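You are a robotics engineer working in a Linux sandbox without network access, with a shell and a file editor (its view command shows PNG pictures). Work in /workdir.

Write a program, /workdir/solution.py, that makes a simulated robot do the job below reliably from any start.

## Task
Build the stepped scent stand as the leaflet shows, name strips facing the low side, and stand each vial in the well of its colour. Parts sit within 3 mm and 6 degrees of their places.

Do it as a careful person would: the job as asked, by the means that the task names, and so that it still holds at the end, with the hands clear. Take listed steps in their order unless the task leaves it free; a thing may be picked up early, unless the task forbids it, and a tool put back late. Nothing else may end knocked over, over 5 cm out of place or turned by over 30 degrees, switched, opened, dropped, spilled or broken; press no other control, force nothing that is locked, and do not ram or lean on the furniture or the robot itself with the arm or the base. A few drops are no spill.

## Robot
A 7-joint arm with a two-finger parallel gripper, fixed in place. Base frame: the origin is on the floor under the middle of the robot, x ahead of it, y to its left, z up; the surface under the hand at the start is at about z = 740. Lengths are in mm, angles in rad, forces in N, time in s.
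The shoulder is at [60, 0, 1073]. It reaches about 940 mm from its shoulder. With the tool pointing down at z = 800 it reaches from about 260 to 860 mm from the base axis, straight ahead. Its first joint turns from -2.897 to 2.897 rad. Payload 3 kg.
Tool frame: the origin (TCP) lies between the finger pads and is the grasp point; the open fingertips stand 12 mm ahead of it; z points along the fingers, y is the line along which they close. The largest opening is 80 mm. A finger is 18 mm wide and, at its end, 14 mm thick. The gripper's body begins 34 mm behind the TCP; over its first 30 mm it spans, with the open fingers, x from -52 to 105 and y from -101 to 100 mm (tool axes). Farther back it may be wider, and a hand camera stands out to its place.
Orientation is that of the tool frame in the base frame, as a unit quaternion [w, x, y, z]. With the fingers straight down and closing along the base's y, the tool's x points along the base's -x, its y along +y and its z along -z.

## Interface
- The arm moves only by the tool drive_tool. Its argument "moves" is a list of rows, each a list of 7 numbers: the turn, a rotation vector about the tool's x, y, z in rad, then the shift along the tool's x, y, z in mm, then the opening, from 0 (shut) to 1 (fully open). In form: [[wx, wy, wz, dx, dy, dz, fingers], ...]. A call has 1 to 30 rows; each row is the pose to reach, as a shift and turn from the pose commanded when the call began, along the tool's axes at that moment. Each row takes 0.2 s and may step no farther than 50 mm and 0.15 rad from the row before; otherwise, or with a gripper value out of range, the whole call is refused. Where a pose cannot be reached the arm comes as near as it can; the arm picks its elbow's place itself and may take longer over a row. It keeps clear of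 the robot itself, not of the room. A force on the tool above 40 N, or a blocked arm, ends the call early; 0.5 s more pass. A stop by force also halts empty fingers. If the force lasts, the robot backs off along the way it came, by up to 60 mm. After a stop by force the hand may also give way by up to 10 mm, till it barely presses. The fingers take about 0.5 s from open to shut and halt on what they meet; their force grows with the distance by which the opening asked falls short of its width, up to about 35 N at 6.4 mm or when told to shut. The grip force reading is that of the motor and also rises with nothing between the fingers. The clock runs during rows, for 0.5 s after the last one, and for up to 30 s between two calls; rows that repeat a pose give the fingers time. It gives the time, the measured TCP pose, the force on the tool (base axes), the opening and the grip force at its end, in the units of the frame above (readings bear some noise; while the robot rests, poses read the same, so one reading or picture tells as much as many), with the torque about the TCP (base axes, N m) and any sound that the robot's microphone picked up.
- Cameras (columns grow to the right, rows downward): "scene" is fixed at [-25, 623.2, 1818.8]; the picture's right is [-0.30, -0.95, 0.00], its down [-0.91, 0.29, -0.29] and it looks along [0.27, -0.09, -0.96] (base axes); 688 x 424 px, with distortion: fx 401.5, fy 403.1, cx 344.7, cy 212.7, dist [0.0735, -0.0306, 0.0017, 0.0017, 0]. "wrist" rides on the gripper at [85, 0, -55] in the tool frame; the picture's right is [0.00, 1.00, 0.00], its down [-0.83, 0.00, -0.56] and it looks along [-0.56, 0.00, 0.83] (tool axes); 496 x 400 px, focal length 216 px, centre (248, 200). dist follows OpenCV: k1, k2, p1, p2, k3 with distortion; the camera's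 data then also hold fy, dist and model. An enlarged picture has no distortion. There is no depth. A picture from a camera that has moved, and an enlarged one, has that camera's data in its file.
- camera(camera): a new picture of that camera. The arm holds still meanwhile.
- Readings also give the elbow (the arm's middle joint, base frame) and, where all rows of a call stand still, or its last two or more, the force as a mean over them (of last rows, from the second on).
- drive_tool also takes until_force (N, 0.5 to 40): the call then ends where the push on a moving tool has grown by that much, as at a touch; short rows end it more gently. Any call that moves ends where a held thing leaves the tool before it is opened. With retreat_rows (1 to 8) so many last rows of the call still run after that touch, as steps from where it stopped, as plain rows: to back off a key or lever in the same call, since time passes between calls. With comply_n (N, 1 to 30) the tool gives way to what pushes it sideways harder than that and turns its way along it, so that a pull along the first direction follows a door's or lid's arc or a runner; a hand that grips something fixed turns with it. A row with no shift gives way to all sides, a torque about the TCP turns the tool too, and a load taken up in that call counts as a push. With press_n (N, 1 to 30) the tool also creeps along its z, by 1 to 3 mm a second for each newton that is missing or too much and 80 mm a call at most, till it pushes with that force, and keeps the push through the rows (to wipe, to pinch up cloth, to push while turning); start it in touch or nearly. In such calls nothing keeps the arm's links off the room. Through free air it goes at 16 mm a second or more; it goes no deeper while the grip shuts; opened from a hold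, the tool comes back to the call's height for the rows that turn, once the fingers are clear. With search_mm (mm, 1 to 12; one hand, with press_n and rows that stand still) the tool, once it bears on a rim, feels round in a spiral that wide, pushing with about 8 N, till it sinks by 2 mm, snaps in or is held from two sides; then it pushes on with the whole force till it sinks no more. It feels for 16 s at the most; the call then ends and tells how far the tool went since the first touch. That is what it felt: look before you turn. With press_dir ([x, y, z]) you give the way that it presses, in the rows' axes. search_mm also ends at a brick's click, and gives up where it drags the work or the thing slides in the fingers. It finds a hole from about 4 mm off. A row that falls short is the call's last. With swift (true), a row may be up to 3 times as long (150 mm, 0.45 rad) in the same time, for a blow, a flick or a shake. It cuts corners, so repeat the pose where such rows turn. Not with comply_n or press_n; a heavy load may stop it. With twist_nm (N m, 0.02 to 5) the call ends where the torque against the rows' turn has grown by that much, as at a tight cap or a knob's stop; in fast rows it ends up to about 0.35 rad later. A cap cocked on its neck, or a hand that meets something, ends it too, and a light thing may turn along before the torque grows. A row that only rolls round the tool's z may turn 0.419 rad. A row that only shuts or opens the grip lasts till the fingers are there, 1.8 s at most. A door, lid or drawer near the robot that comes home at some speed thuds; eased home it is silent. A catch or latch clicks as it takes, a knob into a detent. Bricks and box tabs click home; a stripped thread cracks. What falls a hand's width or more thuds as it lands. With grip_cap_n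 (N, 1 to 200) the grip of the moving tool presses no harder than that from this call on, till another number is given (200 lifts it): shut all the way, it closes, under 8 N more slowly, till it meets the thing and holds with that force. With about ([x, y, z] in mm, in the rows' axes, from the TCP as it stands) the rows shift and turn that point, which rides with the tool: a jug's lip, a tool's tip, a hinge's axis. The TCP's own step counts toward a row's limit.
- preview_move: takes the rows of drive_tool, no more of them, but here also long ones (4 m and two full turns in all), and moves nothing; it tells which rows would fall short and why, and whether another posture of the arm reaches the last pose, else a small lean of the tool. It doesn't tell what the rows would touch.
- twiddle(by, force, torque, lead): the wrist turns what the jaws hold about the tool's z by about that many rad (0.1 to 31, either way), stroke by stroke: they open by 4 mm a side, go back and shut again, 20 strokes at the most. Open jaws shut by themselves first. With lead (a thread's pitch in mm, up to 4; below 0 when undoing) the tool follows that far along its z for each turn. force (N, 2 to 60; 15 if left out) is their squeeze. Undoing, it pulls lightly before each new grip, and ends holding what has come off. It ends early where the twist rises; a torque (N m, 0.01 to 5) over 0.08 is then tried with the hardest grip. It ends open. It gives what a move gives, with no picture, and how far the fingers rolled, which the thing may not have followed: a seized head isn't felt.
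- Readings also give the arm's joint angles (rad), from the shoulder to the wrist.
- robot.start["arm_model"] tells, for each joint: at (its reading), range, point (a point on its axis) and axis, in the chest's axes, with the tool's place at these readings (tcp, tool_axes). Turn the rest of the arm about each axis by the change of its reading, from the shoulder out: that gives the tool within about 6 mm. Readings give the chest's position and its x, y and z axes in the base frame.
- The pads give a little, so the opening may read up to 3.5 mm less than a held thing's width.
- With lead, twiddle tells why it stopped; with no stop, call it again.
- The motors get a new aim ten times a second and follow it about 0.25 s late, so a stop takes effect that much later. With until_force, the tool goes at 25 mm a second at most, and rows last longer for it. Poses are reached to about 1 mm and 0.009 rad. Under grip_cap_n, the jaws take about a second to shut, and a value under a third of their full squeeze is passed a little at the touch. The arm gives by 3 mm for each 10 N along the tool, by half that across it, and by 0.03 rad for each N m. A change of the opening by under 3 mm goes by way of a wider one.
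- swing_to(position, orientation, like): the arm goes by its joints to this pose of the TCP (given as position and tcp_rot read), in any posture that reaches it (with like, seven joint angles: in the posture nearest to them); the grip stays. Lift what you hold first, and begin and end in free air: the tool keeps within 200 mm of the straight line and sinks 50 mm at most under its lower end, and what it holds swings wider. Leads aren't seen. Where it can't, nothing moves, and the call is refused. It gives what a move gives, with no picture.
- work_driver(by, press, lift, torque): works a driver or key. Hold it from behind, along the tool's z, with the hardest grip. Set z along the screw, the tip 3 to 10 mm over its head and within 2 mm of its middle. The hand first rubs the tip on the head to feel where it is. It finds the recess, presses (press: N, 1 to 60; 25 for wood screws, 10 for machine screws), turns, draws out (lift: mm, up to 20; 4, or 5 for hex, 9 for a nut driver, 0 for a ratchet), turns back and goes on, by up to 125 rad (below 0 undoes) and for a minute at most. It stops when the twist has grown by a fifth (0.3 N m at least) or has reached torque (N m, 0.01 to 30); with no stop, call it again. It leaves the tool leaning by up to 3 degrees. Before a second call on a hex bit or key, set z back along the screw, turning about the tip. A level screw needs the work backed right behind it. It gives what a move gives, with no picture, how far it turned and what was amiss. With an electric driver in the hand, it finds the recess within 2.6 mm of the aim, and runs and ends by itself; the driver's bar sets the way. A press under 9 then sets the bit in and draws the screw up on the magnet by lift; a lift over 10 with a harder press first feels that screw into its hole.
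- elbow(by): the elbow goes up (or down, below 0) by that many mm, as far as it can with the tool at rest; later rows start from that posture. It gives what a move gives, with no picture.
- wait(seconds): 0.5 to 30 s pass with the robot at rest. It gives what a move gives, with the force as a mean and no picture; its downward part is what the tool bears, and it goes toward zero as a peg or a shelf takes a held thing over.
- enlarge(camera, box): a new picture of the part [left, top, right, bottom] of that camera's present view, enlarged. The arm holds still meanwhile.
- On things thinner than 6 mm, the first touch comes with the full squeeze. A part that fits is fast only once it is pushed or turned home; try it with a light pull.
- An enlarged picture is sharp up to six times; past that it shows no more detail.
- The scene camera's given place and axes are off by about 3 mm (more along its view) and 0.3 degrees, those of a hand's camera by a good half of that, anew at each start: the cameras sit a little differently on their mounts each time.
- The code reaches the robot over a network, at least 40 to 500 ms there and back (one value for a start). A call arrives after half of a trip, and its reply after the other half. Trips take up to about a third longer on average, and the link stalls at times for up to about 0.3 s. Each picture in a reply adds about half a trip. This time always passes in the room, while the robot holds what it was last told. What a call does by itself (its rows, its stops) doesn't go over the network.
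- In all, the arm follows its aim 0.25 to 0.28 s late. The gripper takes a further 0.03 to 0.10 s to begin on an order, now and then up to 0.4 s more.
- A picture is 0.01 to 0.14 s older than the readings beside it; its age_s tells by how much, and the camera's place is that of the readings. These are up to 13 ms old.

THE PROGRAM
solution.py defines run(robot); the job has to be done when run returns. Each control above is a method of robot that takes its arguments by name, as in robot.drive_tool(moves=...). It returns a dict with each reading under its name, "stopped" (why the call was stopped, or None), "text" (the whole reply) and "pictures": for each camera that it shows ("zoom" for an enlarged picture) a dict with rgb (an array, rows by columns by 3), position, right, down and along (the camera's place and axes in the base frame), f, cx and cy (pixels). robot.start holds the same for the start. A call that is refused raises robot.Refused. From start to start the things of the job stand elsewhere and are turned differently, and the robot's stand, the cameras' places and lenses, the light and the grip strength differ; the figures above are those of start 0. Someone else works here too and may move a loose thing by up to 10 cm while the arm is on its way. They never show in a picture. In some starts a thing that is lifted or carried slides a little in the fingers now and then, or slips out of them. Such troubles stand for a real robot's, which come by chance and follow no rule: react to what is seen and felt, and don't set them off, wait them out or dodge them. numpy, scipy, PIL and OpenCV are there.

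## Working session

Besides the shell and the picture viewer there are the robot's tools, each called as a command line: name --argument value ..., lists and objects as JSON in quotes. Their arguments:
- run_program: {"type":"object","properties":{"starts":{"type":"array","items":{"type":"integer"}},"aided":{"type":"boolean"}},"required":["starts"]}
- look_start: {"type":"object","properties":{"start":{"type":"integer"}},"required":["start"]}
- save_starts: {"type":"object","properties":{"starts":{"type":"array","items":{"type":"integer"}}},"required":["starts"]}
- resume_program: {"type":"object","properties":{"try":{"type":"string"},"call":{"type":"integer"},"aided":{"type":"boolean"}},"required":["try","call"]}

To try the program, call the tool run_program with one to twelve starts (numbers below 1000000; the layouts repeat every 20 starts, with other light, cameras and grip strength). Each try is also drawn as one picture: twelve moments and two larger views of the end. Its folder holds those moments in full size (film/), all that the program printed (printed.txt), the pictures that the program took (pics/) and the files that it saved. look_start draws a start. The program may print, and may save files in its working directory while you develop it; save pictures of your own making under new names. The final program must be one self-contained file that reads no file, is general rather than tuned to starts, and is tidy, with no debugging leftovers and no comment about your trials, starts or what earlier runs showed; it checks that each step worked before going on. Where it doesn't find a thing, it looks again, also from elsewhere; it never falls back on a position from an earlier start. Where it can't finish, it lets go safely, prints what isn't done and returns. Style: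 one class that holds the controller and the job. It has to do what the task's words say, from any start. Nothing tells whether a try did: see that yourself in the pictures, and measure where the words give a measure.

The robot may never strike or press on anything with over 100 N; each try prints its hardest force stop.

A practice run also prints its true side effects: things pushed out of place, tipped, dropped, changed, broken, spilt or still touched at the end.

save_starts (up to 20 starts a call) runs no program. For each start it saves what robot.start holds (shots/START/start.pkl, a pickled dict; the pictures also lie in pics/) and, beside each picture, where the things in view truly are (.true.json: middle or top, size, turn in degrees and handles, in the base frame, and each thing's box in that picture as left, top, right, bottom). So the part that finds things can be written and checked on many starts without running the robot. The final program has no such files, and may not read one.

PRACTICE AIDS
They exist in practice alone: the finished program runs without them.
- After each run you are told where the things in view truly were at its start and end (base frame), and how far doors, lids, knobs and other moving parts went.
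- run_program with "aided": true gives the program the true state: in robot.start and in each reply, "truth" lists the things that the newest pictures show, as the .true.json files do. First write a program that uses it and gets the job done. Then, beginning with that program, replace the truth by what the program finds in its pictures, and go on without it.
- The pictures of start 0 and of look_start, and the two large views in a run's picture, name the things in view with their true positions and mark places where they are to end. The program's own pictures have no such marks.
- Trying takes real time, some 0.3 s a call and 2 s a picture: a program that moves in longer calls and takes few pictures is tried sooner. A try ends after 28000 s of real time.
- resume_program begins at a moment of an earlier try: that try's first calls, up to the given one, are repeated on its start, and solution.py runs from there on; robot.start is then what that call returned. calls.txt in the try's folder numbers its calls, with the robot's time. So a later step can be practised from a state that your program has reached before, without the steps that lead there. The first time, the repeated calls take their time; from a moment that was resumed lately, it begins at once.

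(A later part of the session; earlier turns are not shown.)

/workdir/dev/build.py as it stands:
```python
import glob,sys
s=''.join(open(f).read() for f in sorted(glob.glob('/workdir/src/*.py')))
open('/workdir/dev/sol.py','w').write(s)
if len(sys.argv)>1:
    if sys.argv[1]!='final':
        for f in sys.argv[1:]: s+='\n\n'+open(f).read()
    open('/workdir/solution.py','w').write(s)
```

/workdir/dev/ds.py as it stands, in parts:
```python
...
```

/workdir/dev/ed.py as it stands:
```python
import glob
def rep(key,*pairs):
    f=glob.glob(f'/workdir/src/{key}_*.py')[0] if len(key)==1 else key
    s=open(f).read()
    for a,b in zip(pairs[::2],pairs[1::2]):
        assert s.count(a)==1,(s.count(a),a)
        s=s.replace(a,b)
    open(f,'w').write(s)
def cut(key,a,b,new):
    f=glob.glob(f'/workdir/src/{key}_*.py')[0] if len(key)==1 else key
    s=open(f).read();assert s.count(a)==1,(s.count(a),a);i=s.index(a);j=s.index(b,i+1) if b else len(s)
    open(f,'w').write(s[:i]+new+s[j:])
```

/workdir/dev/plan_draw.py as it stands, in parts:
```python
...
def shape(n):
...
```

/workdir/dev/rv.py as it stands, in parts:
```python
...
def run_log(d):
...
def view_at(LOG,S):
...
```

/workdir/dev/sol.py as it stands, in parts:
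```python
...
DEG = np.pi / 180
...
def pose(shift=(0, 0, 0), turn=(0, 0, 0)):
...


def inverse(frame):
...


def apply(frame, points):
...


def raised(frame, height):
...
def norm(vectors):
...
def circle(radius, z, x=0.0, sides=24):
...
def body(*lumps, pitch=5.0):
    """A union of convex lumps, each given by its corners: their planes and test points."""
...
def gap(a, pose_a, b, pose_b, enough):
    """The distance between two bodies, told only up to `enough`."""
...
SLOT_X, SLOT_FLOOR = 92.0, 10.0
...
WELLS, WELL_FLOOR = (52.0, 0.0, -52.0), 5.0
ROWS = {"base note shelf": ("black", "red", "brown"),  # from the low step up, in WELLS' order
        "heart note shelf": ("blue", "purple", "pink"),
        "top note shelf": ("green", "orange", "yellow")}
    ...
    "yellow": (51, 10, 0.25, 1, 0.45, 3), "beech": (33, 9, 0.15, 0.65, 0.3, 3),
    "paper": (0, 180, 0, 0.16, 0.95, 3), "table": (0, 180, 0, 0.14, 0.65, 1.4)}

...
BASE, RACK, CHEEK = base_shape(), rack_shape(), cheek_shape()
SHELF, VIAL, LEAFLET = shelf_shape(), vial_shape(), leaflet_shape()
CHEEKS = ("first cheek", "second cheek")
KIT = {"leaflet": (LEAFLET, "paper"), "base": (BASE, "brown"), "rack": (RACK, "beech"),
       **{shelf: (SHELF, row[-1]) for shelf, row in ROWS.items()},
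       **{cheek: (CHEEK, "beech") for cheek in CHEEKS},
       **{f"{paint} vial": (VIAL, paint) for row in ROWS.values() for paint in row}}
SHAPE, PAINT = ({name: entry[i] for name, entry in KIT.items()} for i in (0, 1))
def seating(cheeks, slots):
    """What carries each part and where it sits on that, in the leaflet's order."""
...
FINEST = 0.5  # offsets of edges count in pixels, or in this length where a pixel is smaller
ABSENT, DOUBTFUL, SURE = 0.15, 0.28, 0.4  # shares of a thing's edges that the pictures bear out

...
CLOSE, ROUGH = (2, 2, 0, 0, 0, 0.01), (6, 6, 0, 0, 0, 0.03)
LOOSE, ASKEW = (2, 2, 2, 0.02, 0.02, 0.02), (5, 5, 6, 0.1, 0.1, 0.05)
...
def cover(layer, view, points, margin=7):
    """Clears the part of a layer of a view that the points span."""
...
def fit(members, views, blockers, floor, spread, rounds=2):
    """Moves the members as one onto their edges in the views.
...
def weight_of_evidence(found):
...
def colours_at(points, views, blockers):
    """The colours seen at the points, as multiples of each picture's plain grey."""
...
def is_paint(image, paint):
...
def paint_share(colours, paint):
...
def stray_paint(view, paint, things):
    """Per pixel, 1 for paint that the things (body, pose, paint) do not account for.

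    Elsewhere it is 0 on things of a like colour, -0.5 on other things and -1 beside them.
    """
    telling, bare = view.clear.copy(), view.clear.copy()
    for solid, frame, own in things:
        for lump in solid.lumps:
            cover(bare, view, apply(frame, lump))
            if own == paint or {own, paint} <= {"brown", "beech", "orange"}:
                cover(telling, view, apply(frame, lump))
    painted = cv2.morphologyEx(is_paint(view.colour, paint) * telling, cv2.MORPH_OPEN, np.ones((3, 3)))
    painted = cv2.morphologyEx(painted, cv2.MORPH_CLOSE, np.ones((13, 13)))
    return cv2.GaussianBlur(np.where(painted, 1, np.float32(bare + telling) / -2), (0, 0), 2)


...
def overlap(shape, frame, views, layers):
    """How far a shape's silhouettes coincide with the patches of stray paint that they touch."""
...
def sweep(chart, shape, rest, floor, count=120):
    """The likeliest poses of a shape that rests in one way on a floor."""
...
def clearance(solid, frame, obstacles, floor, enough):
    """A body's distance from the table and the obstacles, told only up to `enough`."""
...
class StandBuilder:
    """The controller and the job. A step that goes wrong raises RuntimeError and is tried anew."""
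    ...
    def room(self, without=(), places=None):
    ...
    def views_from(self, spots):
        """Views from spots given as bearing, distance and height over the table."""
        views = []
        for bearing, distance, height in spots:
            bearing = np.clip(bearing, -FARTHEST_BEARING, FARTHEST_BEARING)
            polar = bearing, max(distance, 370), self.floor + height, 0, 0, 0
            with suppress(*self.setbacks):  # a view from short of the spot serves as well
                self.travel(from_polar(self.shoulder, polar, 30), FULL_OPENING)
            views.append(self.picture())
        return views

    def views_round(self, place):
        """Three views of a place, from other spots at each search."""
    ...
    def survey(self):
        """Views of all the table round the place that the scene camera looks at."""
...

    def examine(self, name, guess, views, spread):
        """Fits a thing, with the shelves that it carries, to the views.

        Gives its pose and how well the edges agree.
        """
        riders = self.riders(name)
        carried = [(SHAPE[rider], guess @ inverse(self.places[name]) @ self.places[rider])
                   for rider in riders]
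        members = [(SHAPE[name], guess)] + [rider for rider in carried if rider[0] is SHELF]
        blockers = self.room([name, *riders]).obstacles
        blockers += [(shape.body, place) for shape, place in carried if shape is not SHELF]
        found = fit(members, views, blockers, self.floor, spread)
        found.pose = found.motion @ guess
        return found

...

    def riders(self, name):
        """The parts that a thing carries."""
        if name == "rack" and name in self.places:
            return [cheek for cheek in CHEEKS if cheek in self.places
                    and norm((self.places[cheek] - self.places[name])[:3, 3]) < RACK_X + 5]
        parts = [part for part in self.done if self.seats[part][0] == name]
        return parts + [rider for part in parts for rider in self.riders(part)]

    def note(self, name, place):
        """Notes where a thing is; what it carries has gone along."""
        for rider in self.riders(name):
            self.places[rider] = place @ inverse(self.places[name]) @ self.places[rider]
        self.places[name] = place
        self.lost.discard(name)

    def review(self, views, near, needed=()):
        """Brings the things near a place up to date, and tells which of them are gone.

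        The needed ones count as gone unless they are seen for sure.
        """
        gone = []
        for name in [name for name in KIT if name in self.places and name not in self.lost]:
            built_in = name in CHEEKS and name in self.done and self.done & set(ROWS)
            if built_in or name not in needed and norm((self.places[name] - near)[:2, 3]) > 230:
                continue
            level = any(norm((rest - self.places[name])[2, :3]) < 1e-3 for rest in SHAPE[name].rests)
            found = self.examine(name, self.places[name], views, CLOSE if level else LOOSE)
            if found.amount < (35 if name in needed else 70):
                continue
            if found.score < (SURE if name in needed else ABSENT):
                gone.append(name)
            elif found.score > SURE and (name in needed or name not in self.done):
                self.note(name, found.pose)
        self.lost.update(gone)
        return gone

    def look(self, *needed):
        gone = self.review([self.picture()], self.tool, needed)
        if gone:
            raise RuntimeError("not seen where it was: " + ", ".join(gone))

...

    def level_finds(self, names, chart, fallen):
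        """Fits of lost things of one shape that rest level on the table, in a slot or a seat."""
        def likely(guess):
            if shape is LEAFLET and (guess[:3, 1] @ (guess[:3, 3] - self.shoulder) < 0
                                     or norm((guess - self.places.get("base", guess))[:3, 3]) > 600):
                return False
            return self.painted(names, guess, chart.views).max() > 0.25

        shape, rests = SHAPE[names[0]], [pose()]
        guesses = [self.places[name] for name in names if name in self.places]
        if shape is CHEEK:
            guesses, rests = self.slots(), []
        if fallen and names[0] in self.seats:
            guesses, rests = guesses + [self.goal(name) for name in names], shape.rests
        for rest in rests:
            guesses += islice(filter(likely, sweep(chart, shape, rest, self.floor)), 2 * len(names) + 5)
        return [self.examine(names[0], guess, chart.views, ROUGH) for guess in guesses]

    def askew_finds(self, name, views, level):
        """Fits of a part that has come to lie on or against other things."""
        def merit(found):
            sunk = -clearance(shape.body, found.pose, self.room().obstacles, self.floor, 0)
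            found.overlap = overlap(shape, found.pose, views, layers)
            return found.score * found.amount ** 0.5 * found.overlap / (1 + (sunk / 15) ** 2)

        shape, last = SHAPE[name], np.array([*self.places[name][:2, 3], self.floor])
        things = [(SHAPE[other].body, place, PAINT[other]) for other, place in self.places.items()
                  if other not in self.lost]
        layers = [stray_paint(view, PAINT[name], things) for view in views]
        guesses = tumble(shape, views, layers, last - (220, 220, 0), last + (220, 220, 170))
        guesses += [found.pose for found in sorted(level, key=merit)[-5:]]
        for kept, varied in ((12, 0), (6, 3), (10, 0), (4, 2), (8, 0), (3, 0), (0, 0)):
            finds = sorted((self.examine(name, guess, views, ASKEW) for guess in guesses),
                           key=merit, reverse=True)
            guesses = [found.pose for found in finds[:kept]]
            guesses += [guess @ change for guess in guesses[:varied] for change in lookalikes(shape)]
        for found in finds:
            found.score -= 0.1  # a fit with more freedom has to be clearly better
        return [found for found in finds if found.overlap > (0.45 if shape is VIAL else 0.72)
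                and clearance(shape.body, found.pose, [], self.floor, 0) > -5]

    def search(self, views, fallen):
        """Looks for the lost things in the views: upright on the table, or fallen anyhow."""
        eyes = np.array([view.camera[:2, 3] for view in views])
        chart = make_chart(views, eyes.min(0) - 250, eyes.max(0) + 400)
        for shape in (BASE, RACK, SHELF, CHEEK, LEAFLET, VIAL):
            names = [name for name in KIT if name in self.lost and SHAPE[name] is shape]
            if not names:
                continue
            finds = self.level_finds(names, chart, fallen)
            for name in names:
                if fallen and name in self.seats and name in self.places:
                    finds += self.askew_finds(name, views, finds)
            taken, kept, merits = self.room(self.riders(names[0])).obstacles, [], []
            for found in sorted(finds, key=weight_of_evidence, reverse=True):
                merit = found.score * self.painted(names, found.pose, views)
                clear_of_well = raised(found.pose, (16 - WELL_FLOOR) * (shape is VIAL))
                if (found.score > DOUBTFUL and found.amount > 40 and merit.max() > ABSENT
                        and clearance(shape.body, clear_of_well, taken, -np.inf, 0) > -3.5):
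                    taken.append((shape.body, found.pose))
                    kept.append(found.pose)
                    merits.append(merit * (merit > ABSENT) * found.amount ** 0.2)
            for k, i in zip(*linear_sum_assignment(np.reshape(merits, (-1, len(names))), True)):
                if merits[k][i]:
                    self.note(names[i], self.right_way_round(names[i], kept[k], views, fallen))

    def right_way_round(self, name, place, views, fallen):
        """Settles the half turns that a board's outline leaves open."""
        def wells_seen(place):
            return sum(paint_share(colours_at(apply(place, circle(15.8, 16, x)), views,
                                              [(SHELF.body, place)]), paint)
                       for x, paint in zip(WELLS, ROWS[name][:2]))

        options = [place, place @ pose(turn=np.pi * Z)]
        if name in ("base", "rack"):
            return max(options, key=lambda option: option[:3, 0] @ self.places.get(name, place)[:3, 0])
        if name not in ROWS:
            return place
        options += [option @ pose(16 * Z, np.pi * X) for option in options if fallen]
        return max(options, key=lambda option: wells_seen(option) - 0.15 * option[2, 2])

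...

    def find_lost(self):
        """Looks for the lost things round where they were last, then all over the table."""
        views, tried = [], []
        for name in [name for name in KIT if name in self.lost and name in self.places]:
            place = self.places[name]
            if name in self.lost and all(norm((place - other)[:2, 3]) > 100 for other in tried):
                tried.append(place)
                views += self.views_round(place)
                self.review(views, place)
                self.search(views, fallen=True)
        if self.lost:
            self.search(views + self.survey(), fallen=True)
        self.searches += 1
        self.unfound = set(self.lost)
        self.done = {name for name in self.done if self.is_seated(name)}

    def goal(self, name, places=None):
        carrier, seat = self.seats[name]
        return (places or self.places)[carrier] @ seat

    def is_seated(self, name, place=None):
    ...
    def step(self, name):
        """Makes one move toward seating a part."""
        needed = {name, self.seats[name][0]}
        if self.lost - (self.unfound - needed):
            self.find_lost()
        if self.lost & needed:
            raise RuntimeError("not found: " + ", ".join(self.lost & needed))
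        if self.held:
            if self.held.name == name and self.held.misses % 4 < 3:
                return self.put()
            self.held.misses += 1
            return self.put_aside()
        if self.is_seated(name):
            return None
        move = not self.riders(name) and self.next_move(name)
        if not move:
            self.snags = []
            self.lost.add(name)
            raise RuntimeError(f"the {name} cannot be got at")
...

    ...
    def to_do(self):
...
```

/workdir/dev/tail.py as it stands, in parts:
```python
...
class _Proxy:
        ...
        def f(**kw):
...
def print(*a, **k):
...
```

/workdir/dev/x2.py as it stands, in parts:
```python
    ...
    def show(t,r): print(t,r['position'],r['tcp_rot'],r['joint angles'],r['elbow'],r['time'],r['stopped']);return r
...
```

```bash
cd /workdir/dev; export OMP_NUM_THREADS=1; cat > /tmp/e3.py <<'E'
from ed import *
cut('f','    def examine','    def riders','''    def assembly(self, names, guess):
        """The first of some things at a guessed place, with what it carries.

        Gives the members (shape, pose) that show where it is, and what may hide them.
        """
        name, riders = names[0], self.riders(names[0])
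        carried = [(SHAPE[rider], guess @ inverse(self.places[name]) @ self.places[rider])
                   for rider in riders if rider not in self.lost]
        return ([(SHAPE[name], guess)] + [rider for rider in carried if rider[0] is SHELF],
                self.room([*names, *riders]).obstacles
                + [(shape.body, place) for shape, place in carried if shape is not SHELF])

    def examine(self, name, guess, views, spread):
        """Fits a thing to the views; gives its pose and how well the edges agree."""
        members, blockers = self.assembly([name], guess)
        found = fit(members, views, blockers, self.floor, spread)
        found.pose = found.motion @ guess
        return found

    def second_opinion(self, name, found, views):
        """A fit, or a clearly better one a little to its side."""
        other = max((self.examine(name, pose(turn=a * DEG * Z) @ pose(12 * X) @ pose(turn=-a * DEG * Z)
                                  @ found.pose, views, ROUGH) for a in range(0, 360, 72)),
                    key=weight_of_evidence)
        return other if weight_of_evidence(other) > 1.15 * weight_of_evidence(found) else found

    def painted(self, names, place, views):
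        """How well the colours at a place fit each of some things of one shape."""
        members, blockers = self.assembly(names, place)
        colours = colours_at(apply(place, SHAPE[names[0]].skin), views,
                             blockers + [(shape.body, frame) for shape, frame in members])
        return np.array([paint_share(colours, PAINT[name]) for name in names])

''')
rep('f','''other = max((self.examine(name, pose(turn=a * DEG * Z) @ pose(12 * X) @ pose(turn=-a * DEG * Z)
                                  @ found.pose, views, ROUGH) for a in range(0, 360, 72)),
                    key=weight_of_evidence)''','''other = max((self.examine(name, pose(shift) @ found.pose, views, ROUGH)
                     for shift in circle(12, 0, sides=5)), key=weight_of_evidence)''')
cut('f','    def review','    def look(','''    def review(self, views, near, needed=(), least=ABSENT):
        """Brings the things near a place up to date, and tells which of them are gone.

        A thing is gone with less than the least score, a needed one unless it is seen for sure.
        """
        gone = []
        for name in [name for name in KIT if name in self.places and name not in self.lost]:
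            if (self.is_built_in(name) or any(name in self.riders(other) for other in self.lost)
                    or name not in needed and norm((self.places[name] - near)[:2, 3]) > 230):
                continue
            level = any(norm((rest - self.places[name])[2, :3]) < 1e-3 for rest in SHAPE[name].rests)
            found = self.examine(name, self.places[name], views, CLOSE if level else LOOSE)
            if found.amount < (35 if name in needed else 70):
                continue
            if name in needed and found.score < PLAIN:
                found = self.second_opinion(name, found, views)
            if found.score < (SURE if name in needed else least):
                gone.append(name)
                self.lost.add(name)
            elif found.score > SURE and (name in needed or name not in self.done):
                self.note(name, found.pose)
        return gone

''')
rep('d','ABSENT, DOUBTFUL, SURE = 0.15, 0.28, 0.4  # shares of a thing\'s edges that the pictures bear out','ABSENT, DOUBTFUL, SURE, PLAIN = 0.15, 0.28, 0.4, 0.58  # shares of edges that the pictures bear out')
rep('f','''    def note(self''','''    def is_built_in(self, name):
        return name in CHEEKS and name in self.done and not self.done.isdisjoint(ROWS)

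    def note(self''',
'''        return [self.examine(names[0], guess, chart.views, ROUGH) for guess in guesses]
''','''        for shelf in [rider for rider in self.riders(names[0]) if rider in ROWS]:
            seat = self.seats[shelf][1]
            guesses += [guess @ pose(turn=yaw * Z) @ inverse(seat) for yaw in (0, np.pi)
                        for guess in sweep(chart, SHELF, pose(), self.floor + seat[2, 3], 2)]
        finds = sorted((self.examine(names[0], guess, chart.views, ROUGH) for guess in guesses),
                       key=weight_of_evidence, reverse=True)
        return finds + [self.second_opinion(names[0], found, chart.views) for found in finds[:2]]
''','''        shape, last = SHAPE[name], np.array([*self.places[name][:2, 3], self.floor])
        things = [(SHAPE[other].body, place, PAINT[other]) for other, place in self.places.items()
                  if other not in self.lost]
        layers = [stray_paint(view, PAINT[name], things) for view in views]
''','''        shape, last = SHAPE[name], np.array([*self.places[name][:2, 3], self.floor])
        layers = self.paint_layers(name, views)
''','''    def askew_finds(''','''    def paint_layers(self, name, views):
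        things = [(SHAPE[other].body, place, PAINT[other]) for other, place in self.places.items()
                  if other not in self.lost]
        return [stray_paint(view, PAINT[name], things) for view in views]

    def askew_finds(''')
cut('f','            taken, kept, merits =','    def right_way_round','''            taken = self.room([rider for other in self.lost for rider in self.riders(other)]).obstacles
            kept, merits = [], []
            for found in sorted(finds, key=weight_of_evidence, reverse=True):
                clear_of_well = raised(found.pose, (16 - WELL_FLOOR) * (shape is VIAL))
                seated = any(self.is_seated(name, found.pose) for name in names if fallen and name in ROWS)
                if found.score > DOUBTFUL and found.amount > 40 and clearance(
                        shape.body, clear_of_well, [] if seated and not kept else taken, -np.inf, 0) > -3.5:
                    merit = [self.likelihood(name, found, views) for name in names]
                    if any(merit):
                        taken.append((shape.body, found.pose))
                        kept.append(found.pose)
                        merits.append(merit)
            for k, i in zip(*linear_sum_assignment(np.reshape(merits, (-1, len(names))), True)):
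                if merits[k][i]:
                    self.note(names[i], self.right_way_round(names[i], kept[k], views, fallen))

    def likelihood(self, name, found, views):
        """How well a fit passes for a thing; the farther from its last place, the more is asked."""
        way = norm((found.pose - self.places.get(name, found.pose))[:2, 3])
        merit = found.score * self.painted([name], found.pose, views)[0]
        if merit < ABSENT or found.score < DOUBTFUL + min(way, 450) / 2400:
            return 0.0
        if name in ROWS and found.pose[2, 2] < 0.5 and overlap(
                SHELF, found.pose, views, self.paint_layers(name, views)) < 0.6:
            return 0.0
        return merit * found.amount ** 0.2 / (1 + way / 5000)

''')
E
PYTHONPATH=. python3 /tmp/e3.py; cd ..; python3 - <<'E'
import sys;sys.path.insert(0,'dev')
from sol import *
print(gap(SHELF.body,pose((0,0,70)),CHEEK.body,pose((92,0,10)),0),gap(CHEEK.body,pose((92,0,10)),BASE.body,pose(),0),gap(VIAL.body,pose((0,0,5)),SHELF.body,pose(),0))
E
```

```text
-7.0 0 -5.0
```

```bash
cd /workdir/dev; export OMP_NUM_THREADS=1; cat > /tmp/e3.py <<'E'
from ed import *
rep('f','''            taken = self.room([rider for other in self.lost for rider in self.riders(other)]).obstacles
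            kept, merits = [], []
''','''            riders = [rider for other in self.lost for rider in self.riders(other)]
            taken, kept, merits = self.room(riders + [*CHEEKS] * (shape is SHELF)).obstacles, [], []
''','''                seated = any(self.is_seated(name, found.pose) for name in names if fallen and name in ROWS)
                if found.score > DOUBTFUL and found.amount > 40 and clearance(
                        shape.body, clear_of_well, [] if seated and not kept else taken, -np.inf, 0) > -3.5:
''','''                if found.amount > 40 and clearance(shape.body, clear_of_well, taken, -np.inf, 0) > -3.5:
''')
cut('f','    def find_lost','    def goal(','''    def find_lost(self):
        """Looks for the lost things round where they were last, then all over the table."""
        views, tried = [], []
        for name in [name for name in KIT if name in self.lost and name in self.places]:
            place = self.places[name]
            if name in self.lost and all(norm((place - other)[:2, 3]) > 100 for other in tried):
                tried.append(place)
                views += self.views_round(place)
                carriers = [other for other in KIT if self.lost.intersection(self.riders(other))]
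                self.review(views, place, carriers)
                self.search(views, fallen=True)
                if self.review(views, place, least=DOUBTFUL):
                    self.search(views, fallen=True)
        if self.lost:
            self.search(views + self.survey(), fallen=True)
        self.searches += 1
        self.unfound = set(self.lost)
        self.done = {name for name in self.done if self.is_built_in(name) or self.is_seated(name)}

''')
rep('f','''            polar = bearing, max(distance, 370), self.floor + height, 0, 0, 0''','''            polar = bearing, max(distance, 370), self.floor + height + 40 * bool(self.held), 0, 0, 0''',
'''        if self.lost & needed:
            raise RuntimeError("not found: " + ", ".join(self.lost & needed))
''','''        if self.lost & needed:
            raise RuntimeError("not found: " + ", ".join(self.lost & needed))
        if name != self.to_do()[0]:
            return None
''')
E
PYTHONPATH=. python3 /tmp/e3.py; cd ..; python3 dev/build.py; cat > dev/t20.py <<'E'
# replay find_lost on logged views: t20.py RUN:first_picture_after
from rv import *
for a in sys.argv[1:]:
    d,n=a.split(':');LOG,ST=run_log('runs/'+d);ns=[m for m in sorted(ST) if m>int(n)];S=ST[ns[0]]
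    B=StandBuilder(Record(start=LOG[0][2],Refused=KeyError));B.places,B.lost,B.done,B.floor=dict(S.places),set(S.lost),set(S.done),S.floor
    B.seats=max([seating(CHEEKS[::i],(-k*SLOT_X,k*SLOT_X)) for i in (1,-1) for k in (1,-1)],key=lambda s:sum(norm((B.places['base']@s[c][1]-B.places[c])[:3,3])<9 for c in CHEEKS if c in B.done))
    def vw(m):
        v=view_at(LOG,ST[m]);h=ST[m].held
        if h:cover(v.clear,v,apply(ST[m].tool@inverse(h[1]),SHAPE[h[0]].body.points))
        return v
    B.views_round=lambda p:[vw(m) for m in ns[:3]];B.survey=lambda:[vw(m) for m in ns[3:14]];t=time.time();B.find_lost()
    print(a,*[(k[:10],B.places[k][:3,3].round().astype(int).tolist(),round(B.places[k][2,2],1).item()) for k in B.places if norm((B.places[k]-S.places[k])[:3,3])>4],B.lost or '',S.done-B.done or '','%.0fs'%(time.time()-t),flush=True)
E
python3 dev/t20.py 022_start68:{25,70,90,129} 022_start75:{29,172} > /tmp/o1 & python3 dev/t20.py 022_start75:{61,126} 022_start70:{196,476,642,769} 022_start67:474 > /tmp/o2; wait; cat /tmp/o1 /tmp/o2 | tr -d "',"
```

```text
022_start68:25 (rack [777 254 740] 1.0) (first chee [749 270 744] 1.0) (second che [804 237 744] 1.0)   15s
022_start68:70 (rack [777 254 740] 1.0) (first chee [804 237 744] 1.0)   9s
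022_start68:90 (base [577 390 740] 1.0) (second che [632 464 750] 1.0)   8s
022_start68:129 (base [578 391 740] 1.0) (second che [633 465 750] 1.0) (first chee [523 318 750] 1.0)   1s
022_start75:29 (rack [803 241 740] 1.0) (first chee [783 265 744] 1.0) (second che [824 217 744] 1.0)   14s
022_start75:172 (base [544 382 740] 1.0) (second che [600 309 750] 1.0) (first chee [487 455 750] 1.0) (base note  [505 351 776] 1.0) (heart note [544 382 810] 1.0)   13s
022_start75:61   9s
022_start75:126 (heart note [289 620 740] 1.0)   8s
022_start70:196 {orange vial}  15s
022_start70:476 {purple vial}  16s
022_start70:642 {black vial}  13s
022_start70:769 (black vial [180 378 740] 1.0)   16s
022_start67:474 (pink vial [588 111 751] -0.0)   5s
```

```bash
cd /workdir; export OMP_NUM_THREADS=1; python3 - <<'E'
import sys;sys.path.insert(0,'dev')
from rv import *
LOG,ST=run_log('runs/022_start70')
print([[m for m in sorted(ST) if m>n][:3] for n in (196,476,642,769)])
ns=[m for m in sorted(ST) if m>769][:14];S=ST[ns[0]];B=StandBuilder(Record(start=LOG[0][2],Refused=KeyError));B.places,B.lost,B.done,B.floor=dict(S.places),set(S.lost),set(S.done),S.floor
V=[view_at(LOG,ST[m]) for m in ns];n='black vial';f=B.examine(n,pose((180,378,740)),V,CLOSE);print(f.score,f.amount,B.painted([n],f.pose,V),overlap(VIAL,f.pose,V,B.paint_layers(n,V)))
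ns=sorted(ST)[:11];S=ST[sorted(ST)[11]];V=[view_at(LOG,ST[m]) for m in ns];B.places=dict(S.places);B.done=set()
for v in V:v.camera=v.given@S.mount
for n in KIT:
  if SHAPE[n] in (VIAL,SHELF) if 0 else n in B.seats:B.lost={n};print(n[:5],round(overlap(SHAPE[n],B.places[n],V,B.paint_layers(n,V)),2),end='; ')
E
python3 dev/t15.py 022_start70:{205,485,651} | sed 's/np.float64//g'
```

```text
[[199, 201, 203], [482, 484, 489], [647, 649, 651], [776, 778, 783]]
0.25351939398536155 126.91232176141044 [1.] 0.0335879684888995
base  0.75; heart 0.82; top n 0.85; first 0.85; secon 0.85; black 0.03; red v 0.59; brown 0.74; blue  0.78; purpl 0.58; pink  0.64; green 0.8; orang 0.6; yello 0.67; 022_start70:205 [304. 380. 900.] []
022_start70:485 [357. 436. 906.] []
022_start70:651 [343. 498. 872.] []
```

View /workdir/view/a.png

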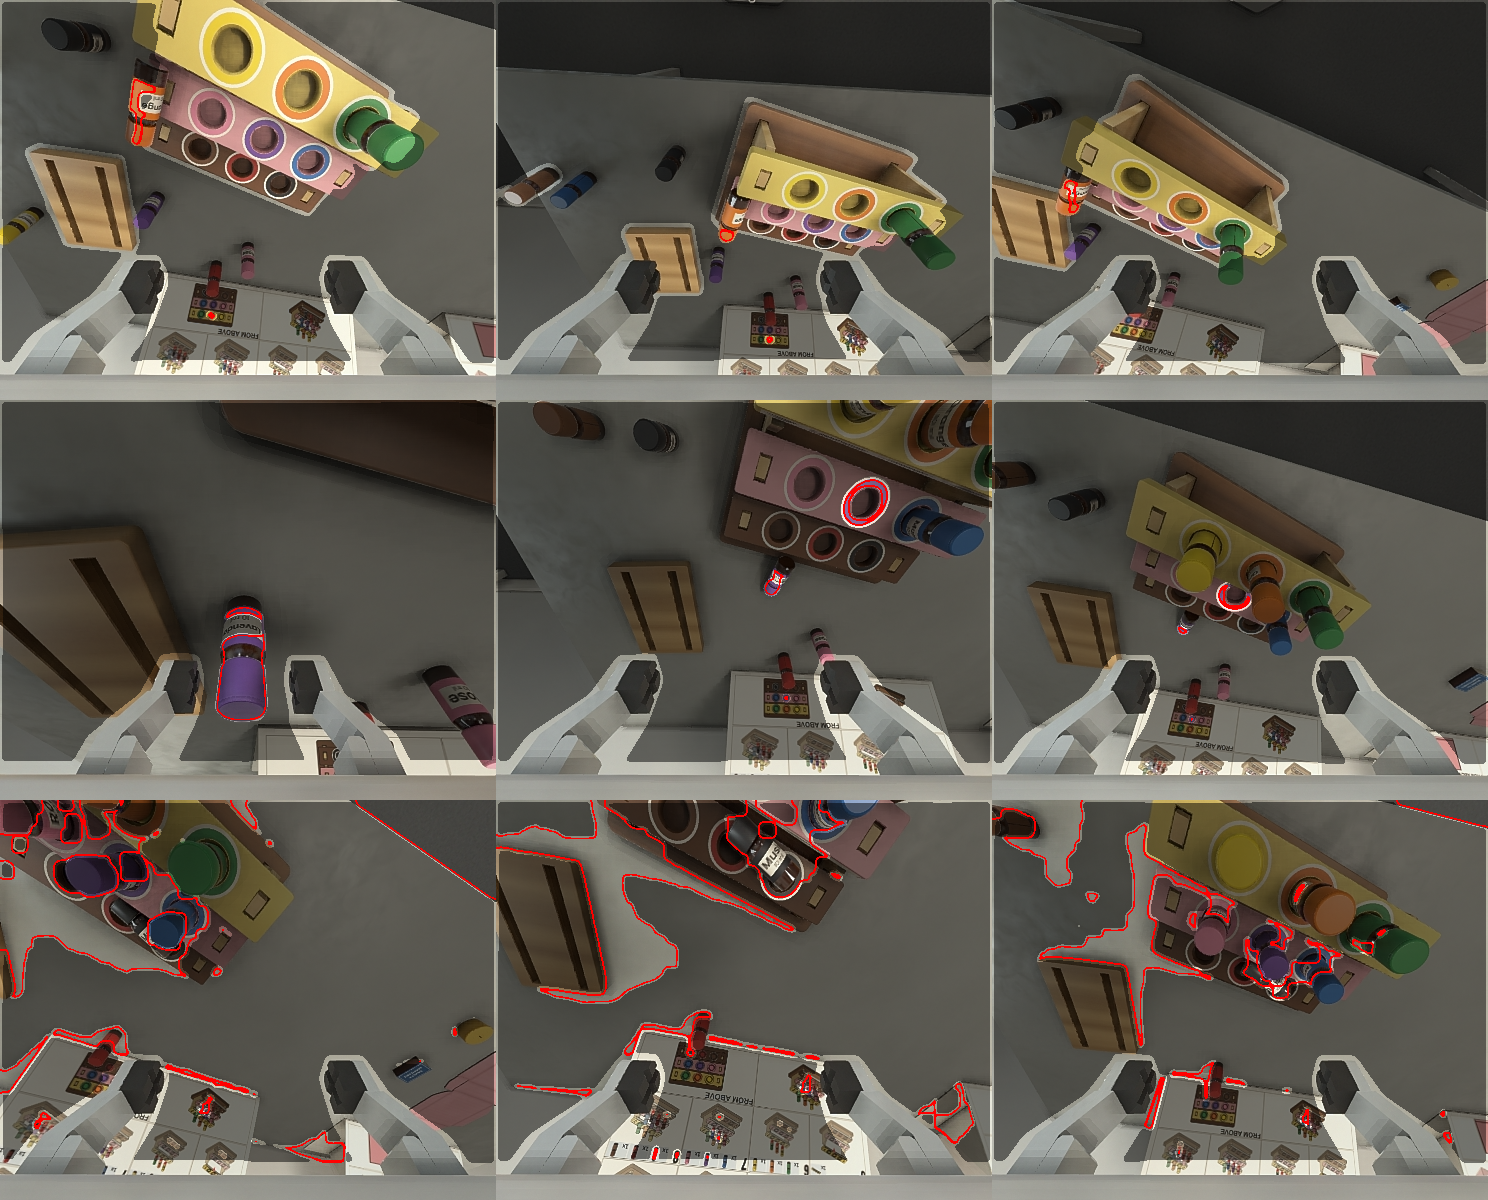

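```bash
cd /workdir; export OMP_NUM_THREADS=1; python3 - <<'E'
import sys,glob;sys.path.insert(0,'dev')
from rv import *
R=[]
for d in sorted(glob.glob('runs/0[12][168]_start*'))[-22:]:
  try:LOG,ST=run_log(d)
  except Exception:continue
  if len(ST)<13:continue
  ns=sorted(ST)[:11];S=ST[sorted(ST)[11]];V=[view_at(LOG,ST[m]) for m in ns]
  for v in V:v.camera=v.given@S.mount
  if 'black vial' not in S.places:continue
  c=colours_at(apply(S.places['black vial'],VIAL.skin),V,[(SHAPE[k].body,p) for k,p in S.places.items()]).max(1)
  R.append(np.percentile(c,[25,50,75,90]))
print(np.min(R,0).round(2),np.median(R,0).round(2),np.max(R,0).round(2))
E
```

```text
[0.3  0.37 0.48 0.58] [0.38 0.47 0.61 0.76] [0.47 0.65 0.86 1.26]
```

```bash
cd /workdir/dev; export OMP_NUM_THREADS=1; cat > /tmp/e3.py <<'E'
from ed import *
rep('d','''{"brown", "beech", "orange"}''','''{"brown", "beech"}''','''    painted = cv2.morphologyEx(is_paint(view.colour, paint) * telling, cv2.MORPH_OPEN, np.ones((3, 3)))
''','''    painted = is_paint(view.colour, "pitch" if paint == "black" else paint) * telling
    painted = cv2.morphologyEx(painted, cv2.MORPH_OPEN, np.ones((3, 3)))
''')
rep('b','''"table": (0, 180, 0, 0.14, 0.65, 1.4)}''','''"table": (0, 180, 0, 0.14, 0.65, 1.4),
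    "pitch": (0, 180, 0, 0.5, 0, 0.52)}''')
rep('f','''            found.overlap = overlap(shape, found.pose, views, layers)
''','''            found.overlap = overlap(shape, found.pose, views, layers)
            if shape is VIAL:  # only its cap is painted all over
                found.overlap = 0.7 * found.overlap + 0.6 * self.painted([name], found.pose, views)[0]
''','def askew_finds(self, name, views, level):','def askew_finds(self, name, chart, level):',
'''        layers = self.paint_layers(name, views)
''','''        views, layers = chart.views, self.paint_layers(name, chart.views)
''',
'''        guesses += [found.pose for found in sorted(level, key=merit)[-5:]]
''','''        tops = {round(apply(place, solid.points)[:, 2].max() / 4) * 4
                for solid, place in self.room().obstacles if solid is SHELF.body or solid is BASE.body}
        level = level + [self.examine(name, guess, views, ASKEW)
                         for top, rest in product(tops, shape.rests if shape is VIAL else [])
                         for guess in islice(self.sightings([name], chart, rest, top), 5)]
        guesses += [found.pose for found in sorted(level, key=merit)[-8:]]
''','''found.overlap > (0.45 if shape is VIAL else 0.72)''','found.overlap > 0.7','self.askew_finds(name, views, finds)','self.askew_finds(name, chart, finds)')
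cut('f','    def level_finds','        shape, rests =','''    def sightings(self, names, chart, rest, floor):
        """Poses on a floor at which the outline and the colour of one of some things show."""
        shape = SHAPE[names[0]]
        for guess in sweep(chart, shape, rest, floor):
            if shape is LEAFLET and (guess[:3, 1] @ (guess[:3, 3] - self.shoulder) < 0
                                     or norm((guess - self.places.get("base", guess))[:3, 3]) > 600):
                continue
            if self.painted(names, guess, chart.views).max() > 0.25:
                yield guess

    def level_finds(self, names, chart, fallen):
        """Fits of lost things of one shape that rest level on the table, in a slot or a seat."""
''')
rep('f','islice(filter(likely, sweep(chart, shape, rest, self.floor)), 2','islice(self.sightings(names, chart, rest, self.floor), 2')
E
PYTHONPATH=. python3 /tmp/e3.py; cd ..; python3 dev/build.py; python3 dev/t20.py 022_start70:{196,476,642,683,769,520,308,411} >/tmp/o1 & python3 dev/t20.py 022_start67:{171,245,269,346,474,572} 017_start44:{244,133} 020_start70:222 020_start73:37 > /tmp/o2; wait;  cat /tmp/o1 /tmp/o2 | tr -d "',"
```

```text
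022_start70:196 (orange via [361 331 838] -0.0)   28s
022_start70:476 (purple via [413 450 776] -0.4)   8s
022_start70:642 {black vial}  23s
022_start70:683 {black vial}  23s
022_start70:769 (black vial [180 378 740] 1.0)   25s
022_start70:520 (purple via [414 449 776] -0.4)   8s
022_start70:308 (yellow via [722 355 751] -0.0)   7s
022_start70:411 (blue vial [319 461 825] 1.0)   8s
022_start67:171 (green vial [657 359 751] -0.0)   8s
022_start67:245 (orange via [580 100 751] -0.0)   7s
022_start67:269 (black vial [608 55 740] 1.0)   8s
022_start67:346 (yellow via [571 231 740] 1.0)   8s
022_start67:474 (pink vial [588 111 751] -0.0)   9s
022_start67:572 (brown vial [625 131 751] -0.0)   7s
017_start44:244 (top note s [178 633 794] 0.9)   11s
017_start44:133 (base note  [200 705 755] 1.0)   9s
020_start70:222 (first chee [492 384 812] -0.3)   10s
020_start73:37 (first chee [614 -27 751] 1.0)   9s
```

```bash
cd /workdir && ls && ls dev src dev/keep && wc -l src/*.py && cat dev/build.py
```

```text
dev
pics
runs
shots
solution.py
src
start0
view
dev:
a1.py
a2.py
a3.py
a4.py
a5.py
ba.py
build.py
chaos.py
col.pkl
ds.py
ed.py
ev.sh
ins.py
keep
layouts.pkl
layouts.py
mont.py
pc.py
pd2.py
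plan_draw.py
pm.py
puts.sh
pv.py
rv.py
rv2.py
seg.sh
sol.py
stats.py
survey.py
survey2.py
t1.py
t10.py
t11.py
t12.py
t13.py
t14.py
t15.py
t16.py
t17.py
t18.py
t19.py
t2.py
t20.py
t3.py
t4.py
t5.py
t6.py
t7.py
t8.py
t9.py
tail.py
x1.py
x2.py
x3.py
xlib.py

dev/keep:
run021.py
src021

src:
a_geometry.py
b_parts.py
c_arm.py
d_vision.py
e_plan.py
f_job.py
  128 src/a_geometry.py
  187 src/b_parts.py
   94 src/c_arm.py
  370 src/d_vision.py
  140 src/e_plan.py
  762 src/f_job.py
 1681 total
import glob,sys
s=''.join(open(f).read() for f in sorted(glob.glob('/workdir/src/*.py')))
open('/workdir/dev/sol.py','w').write(s)
if len(sys.argv)>1:
    if sys.argv[1]!='final':
        for f in sys.argv[1:]: s+='\n\n'+open(f).read()
    open('/workdir/solution.py','w').write(s)
```

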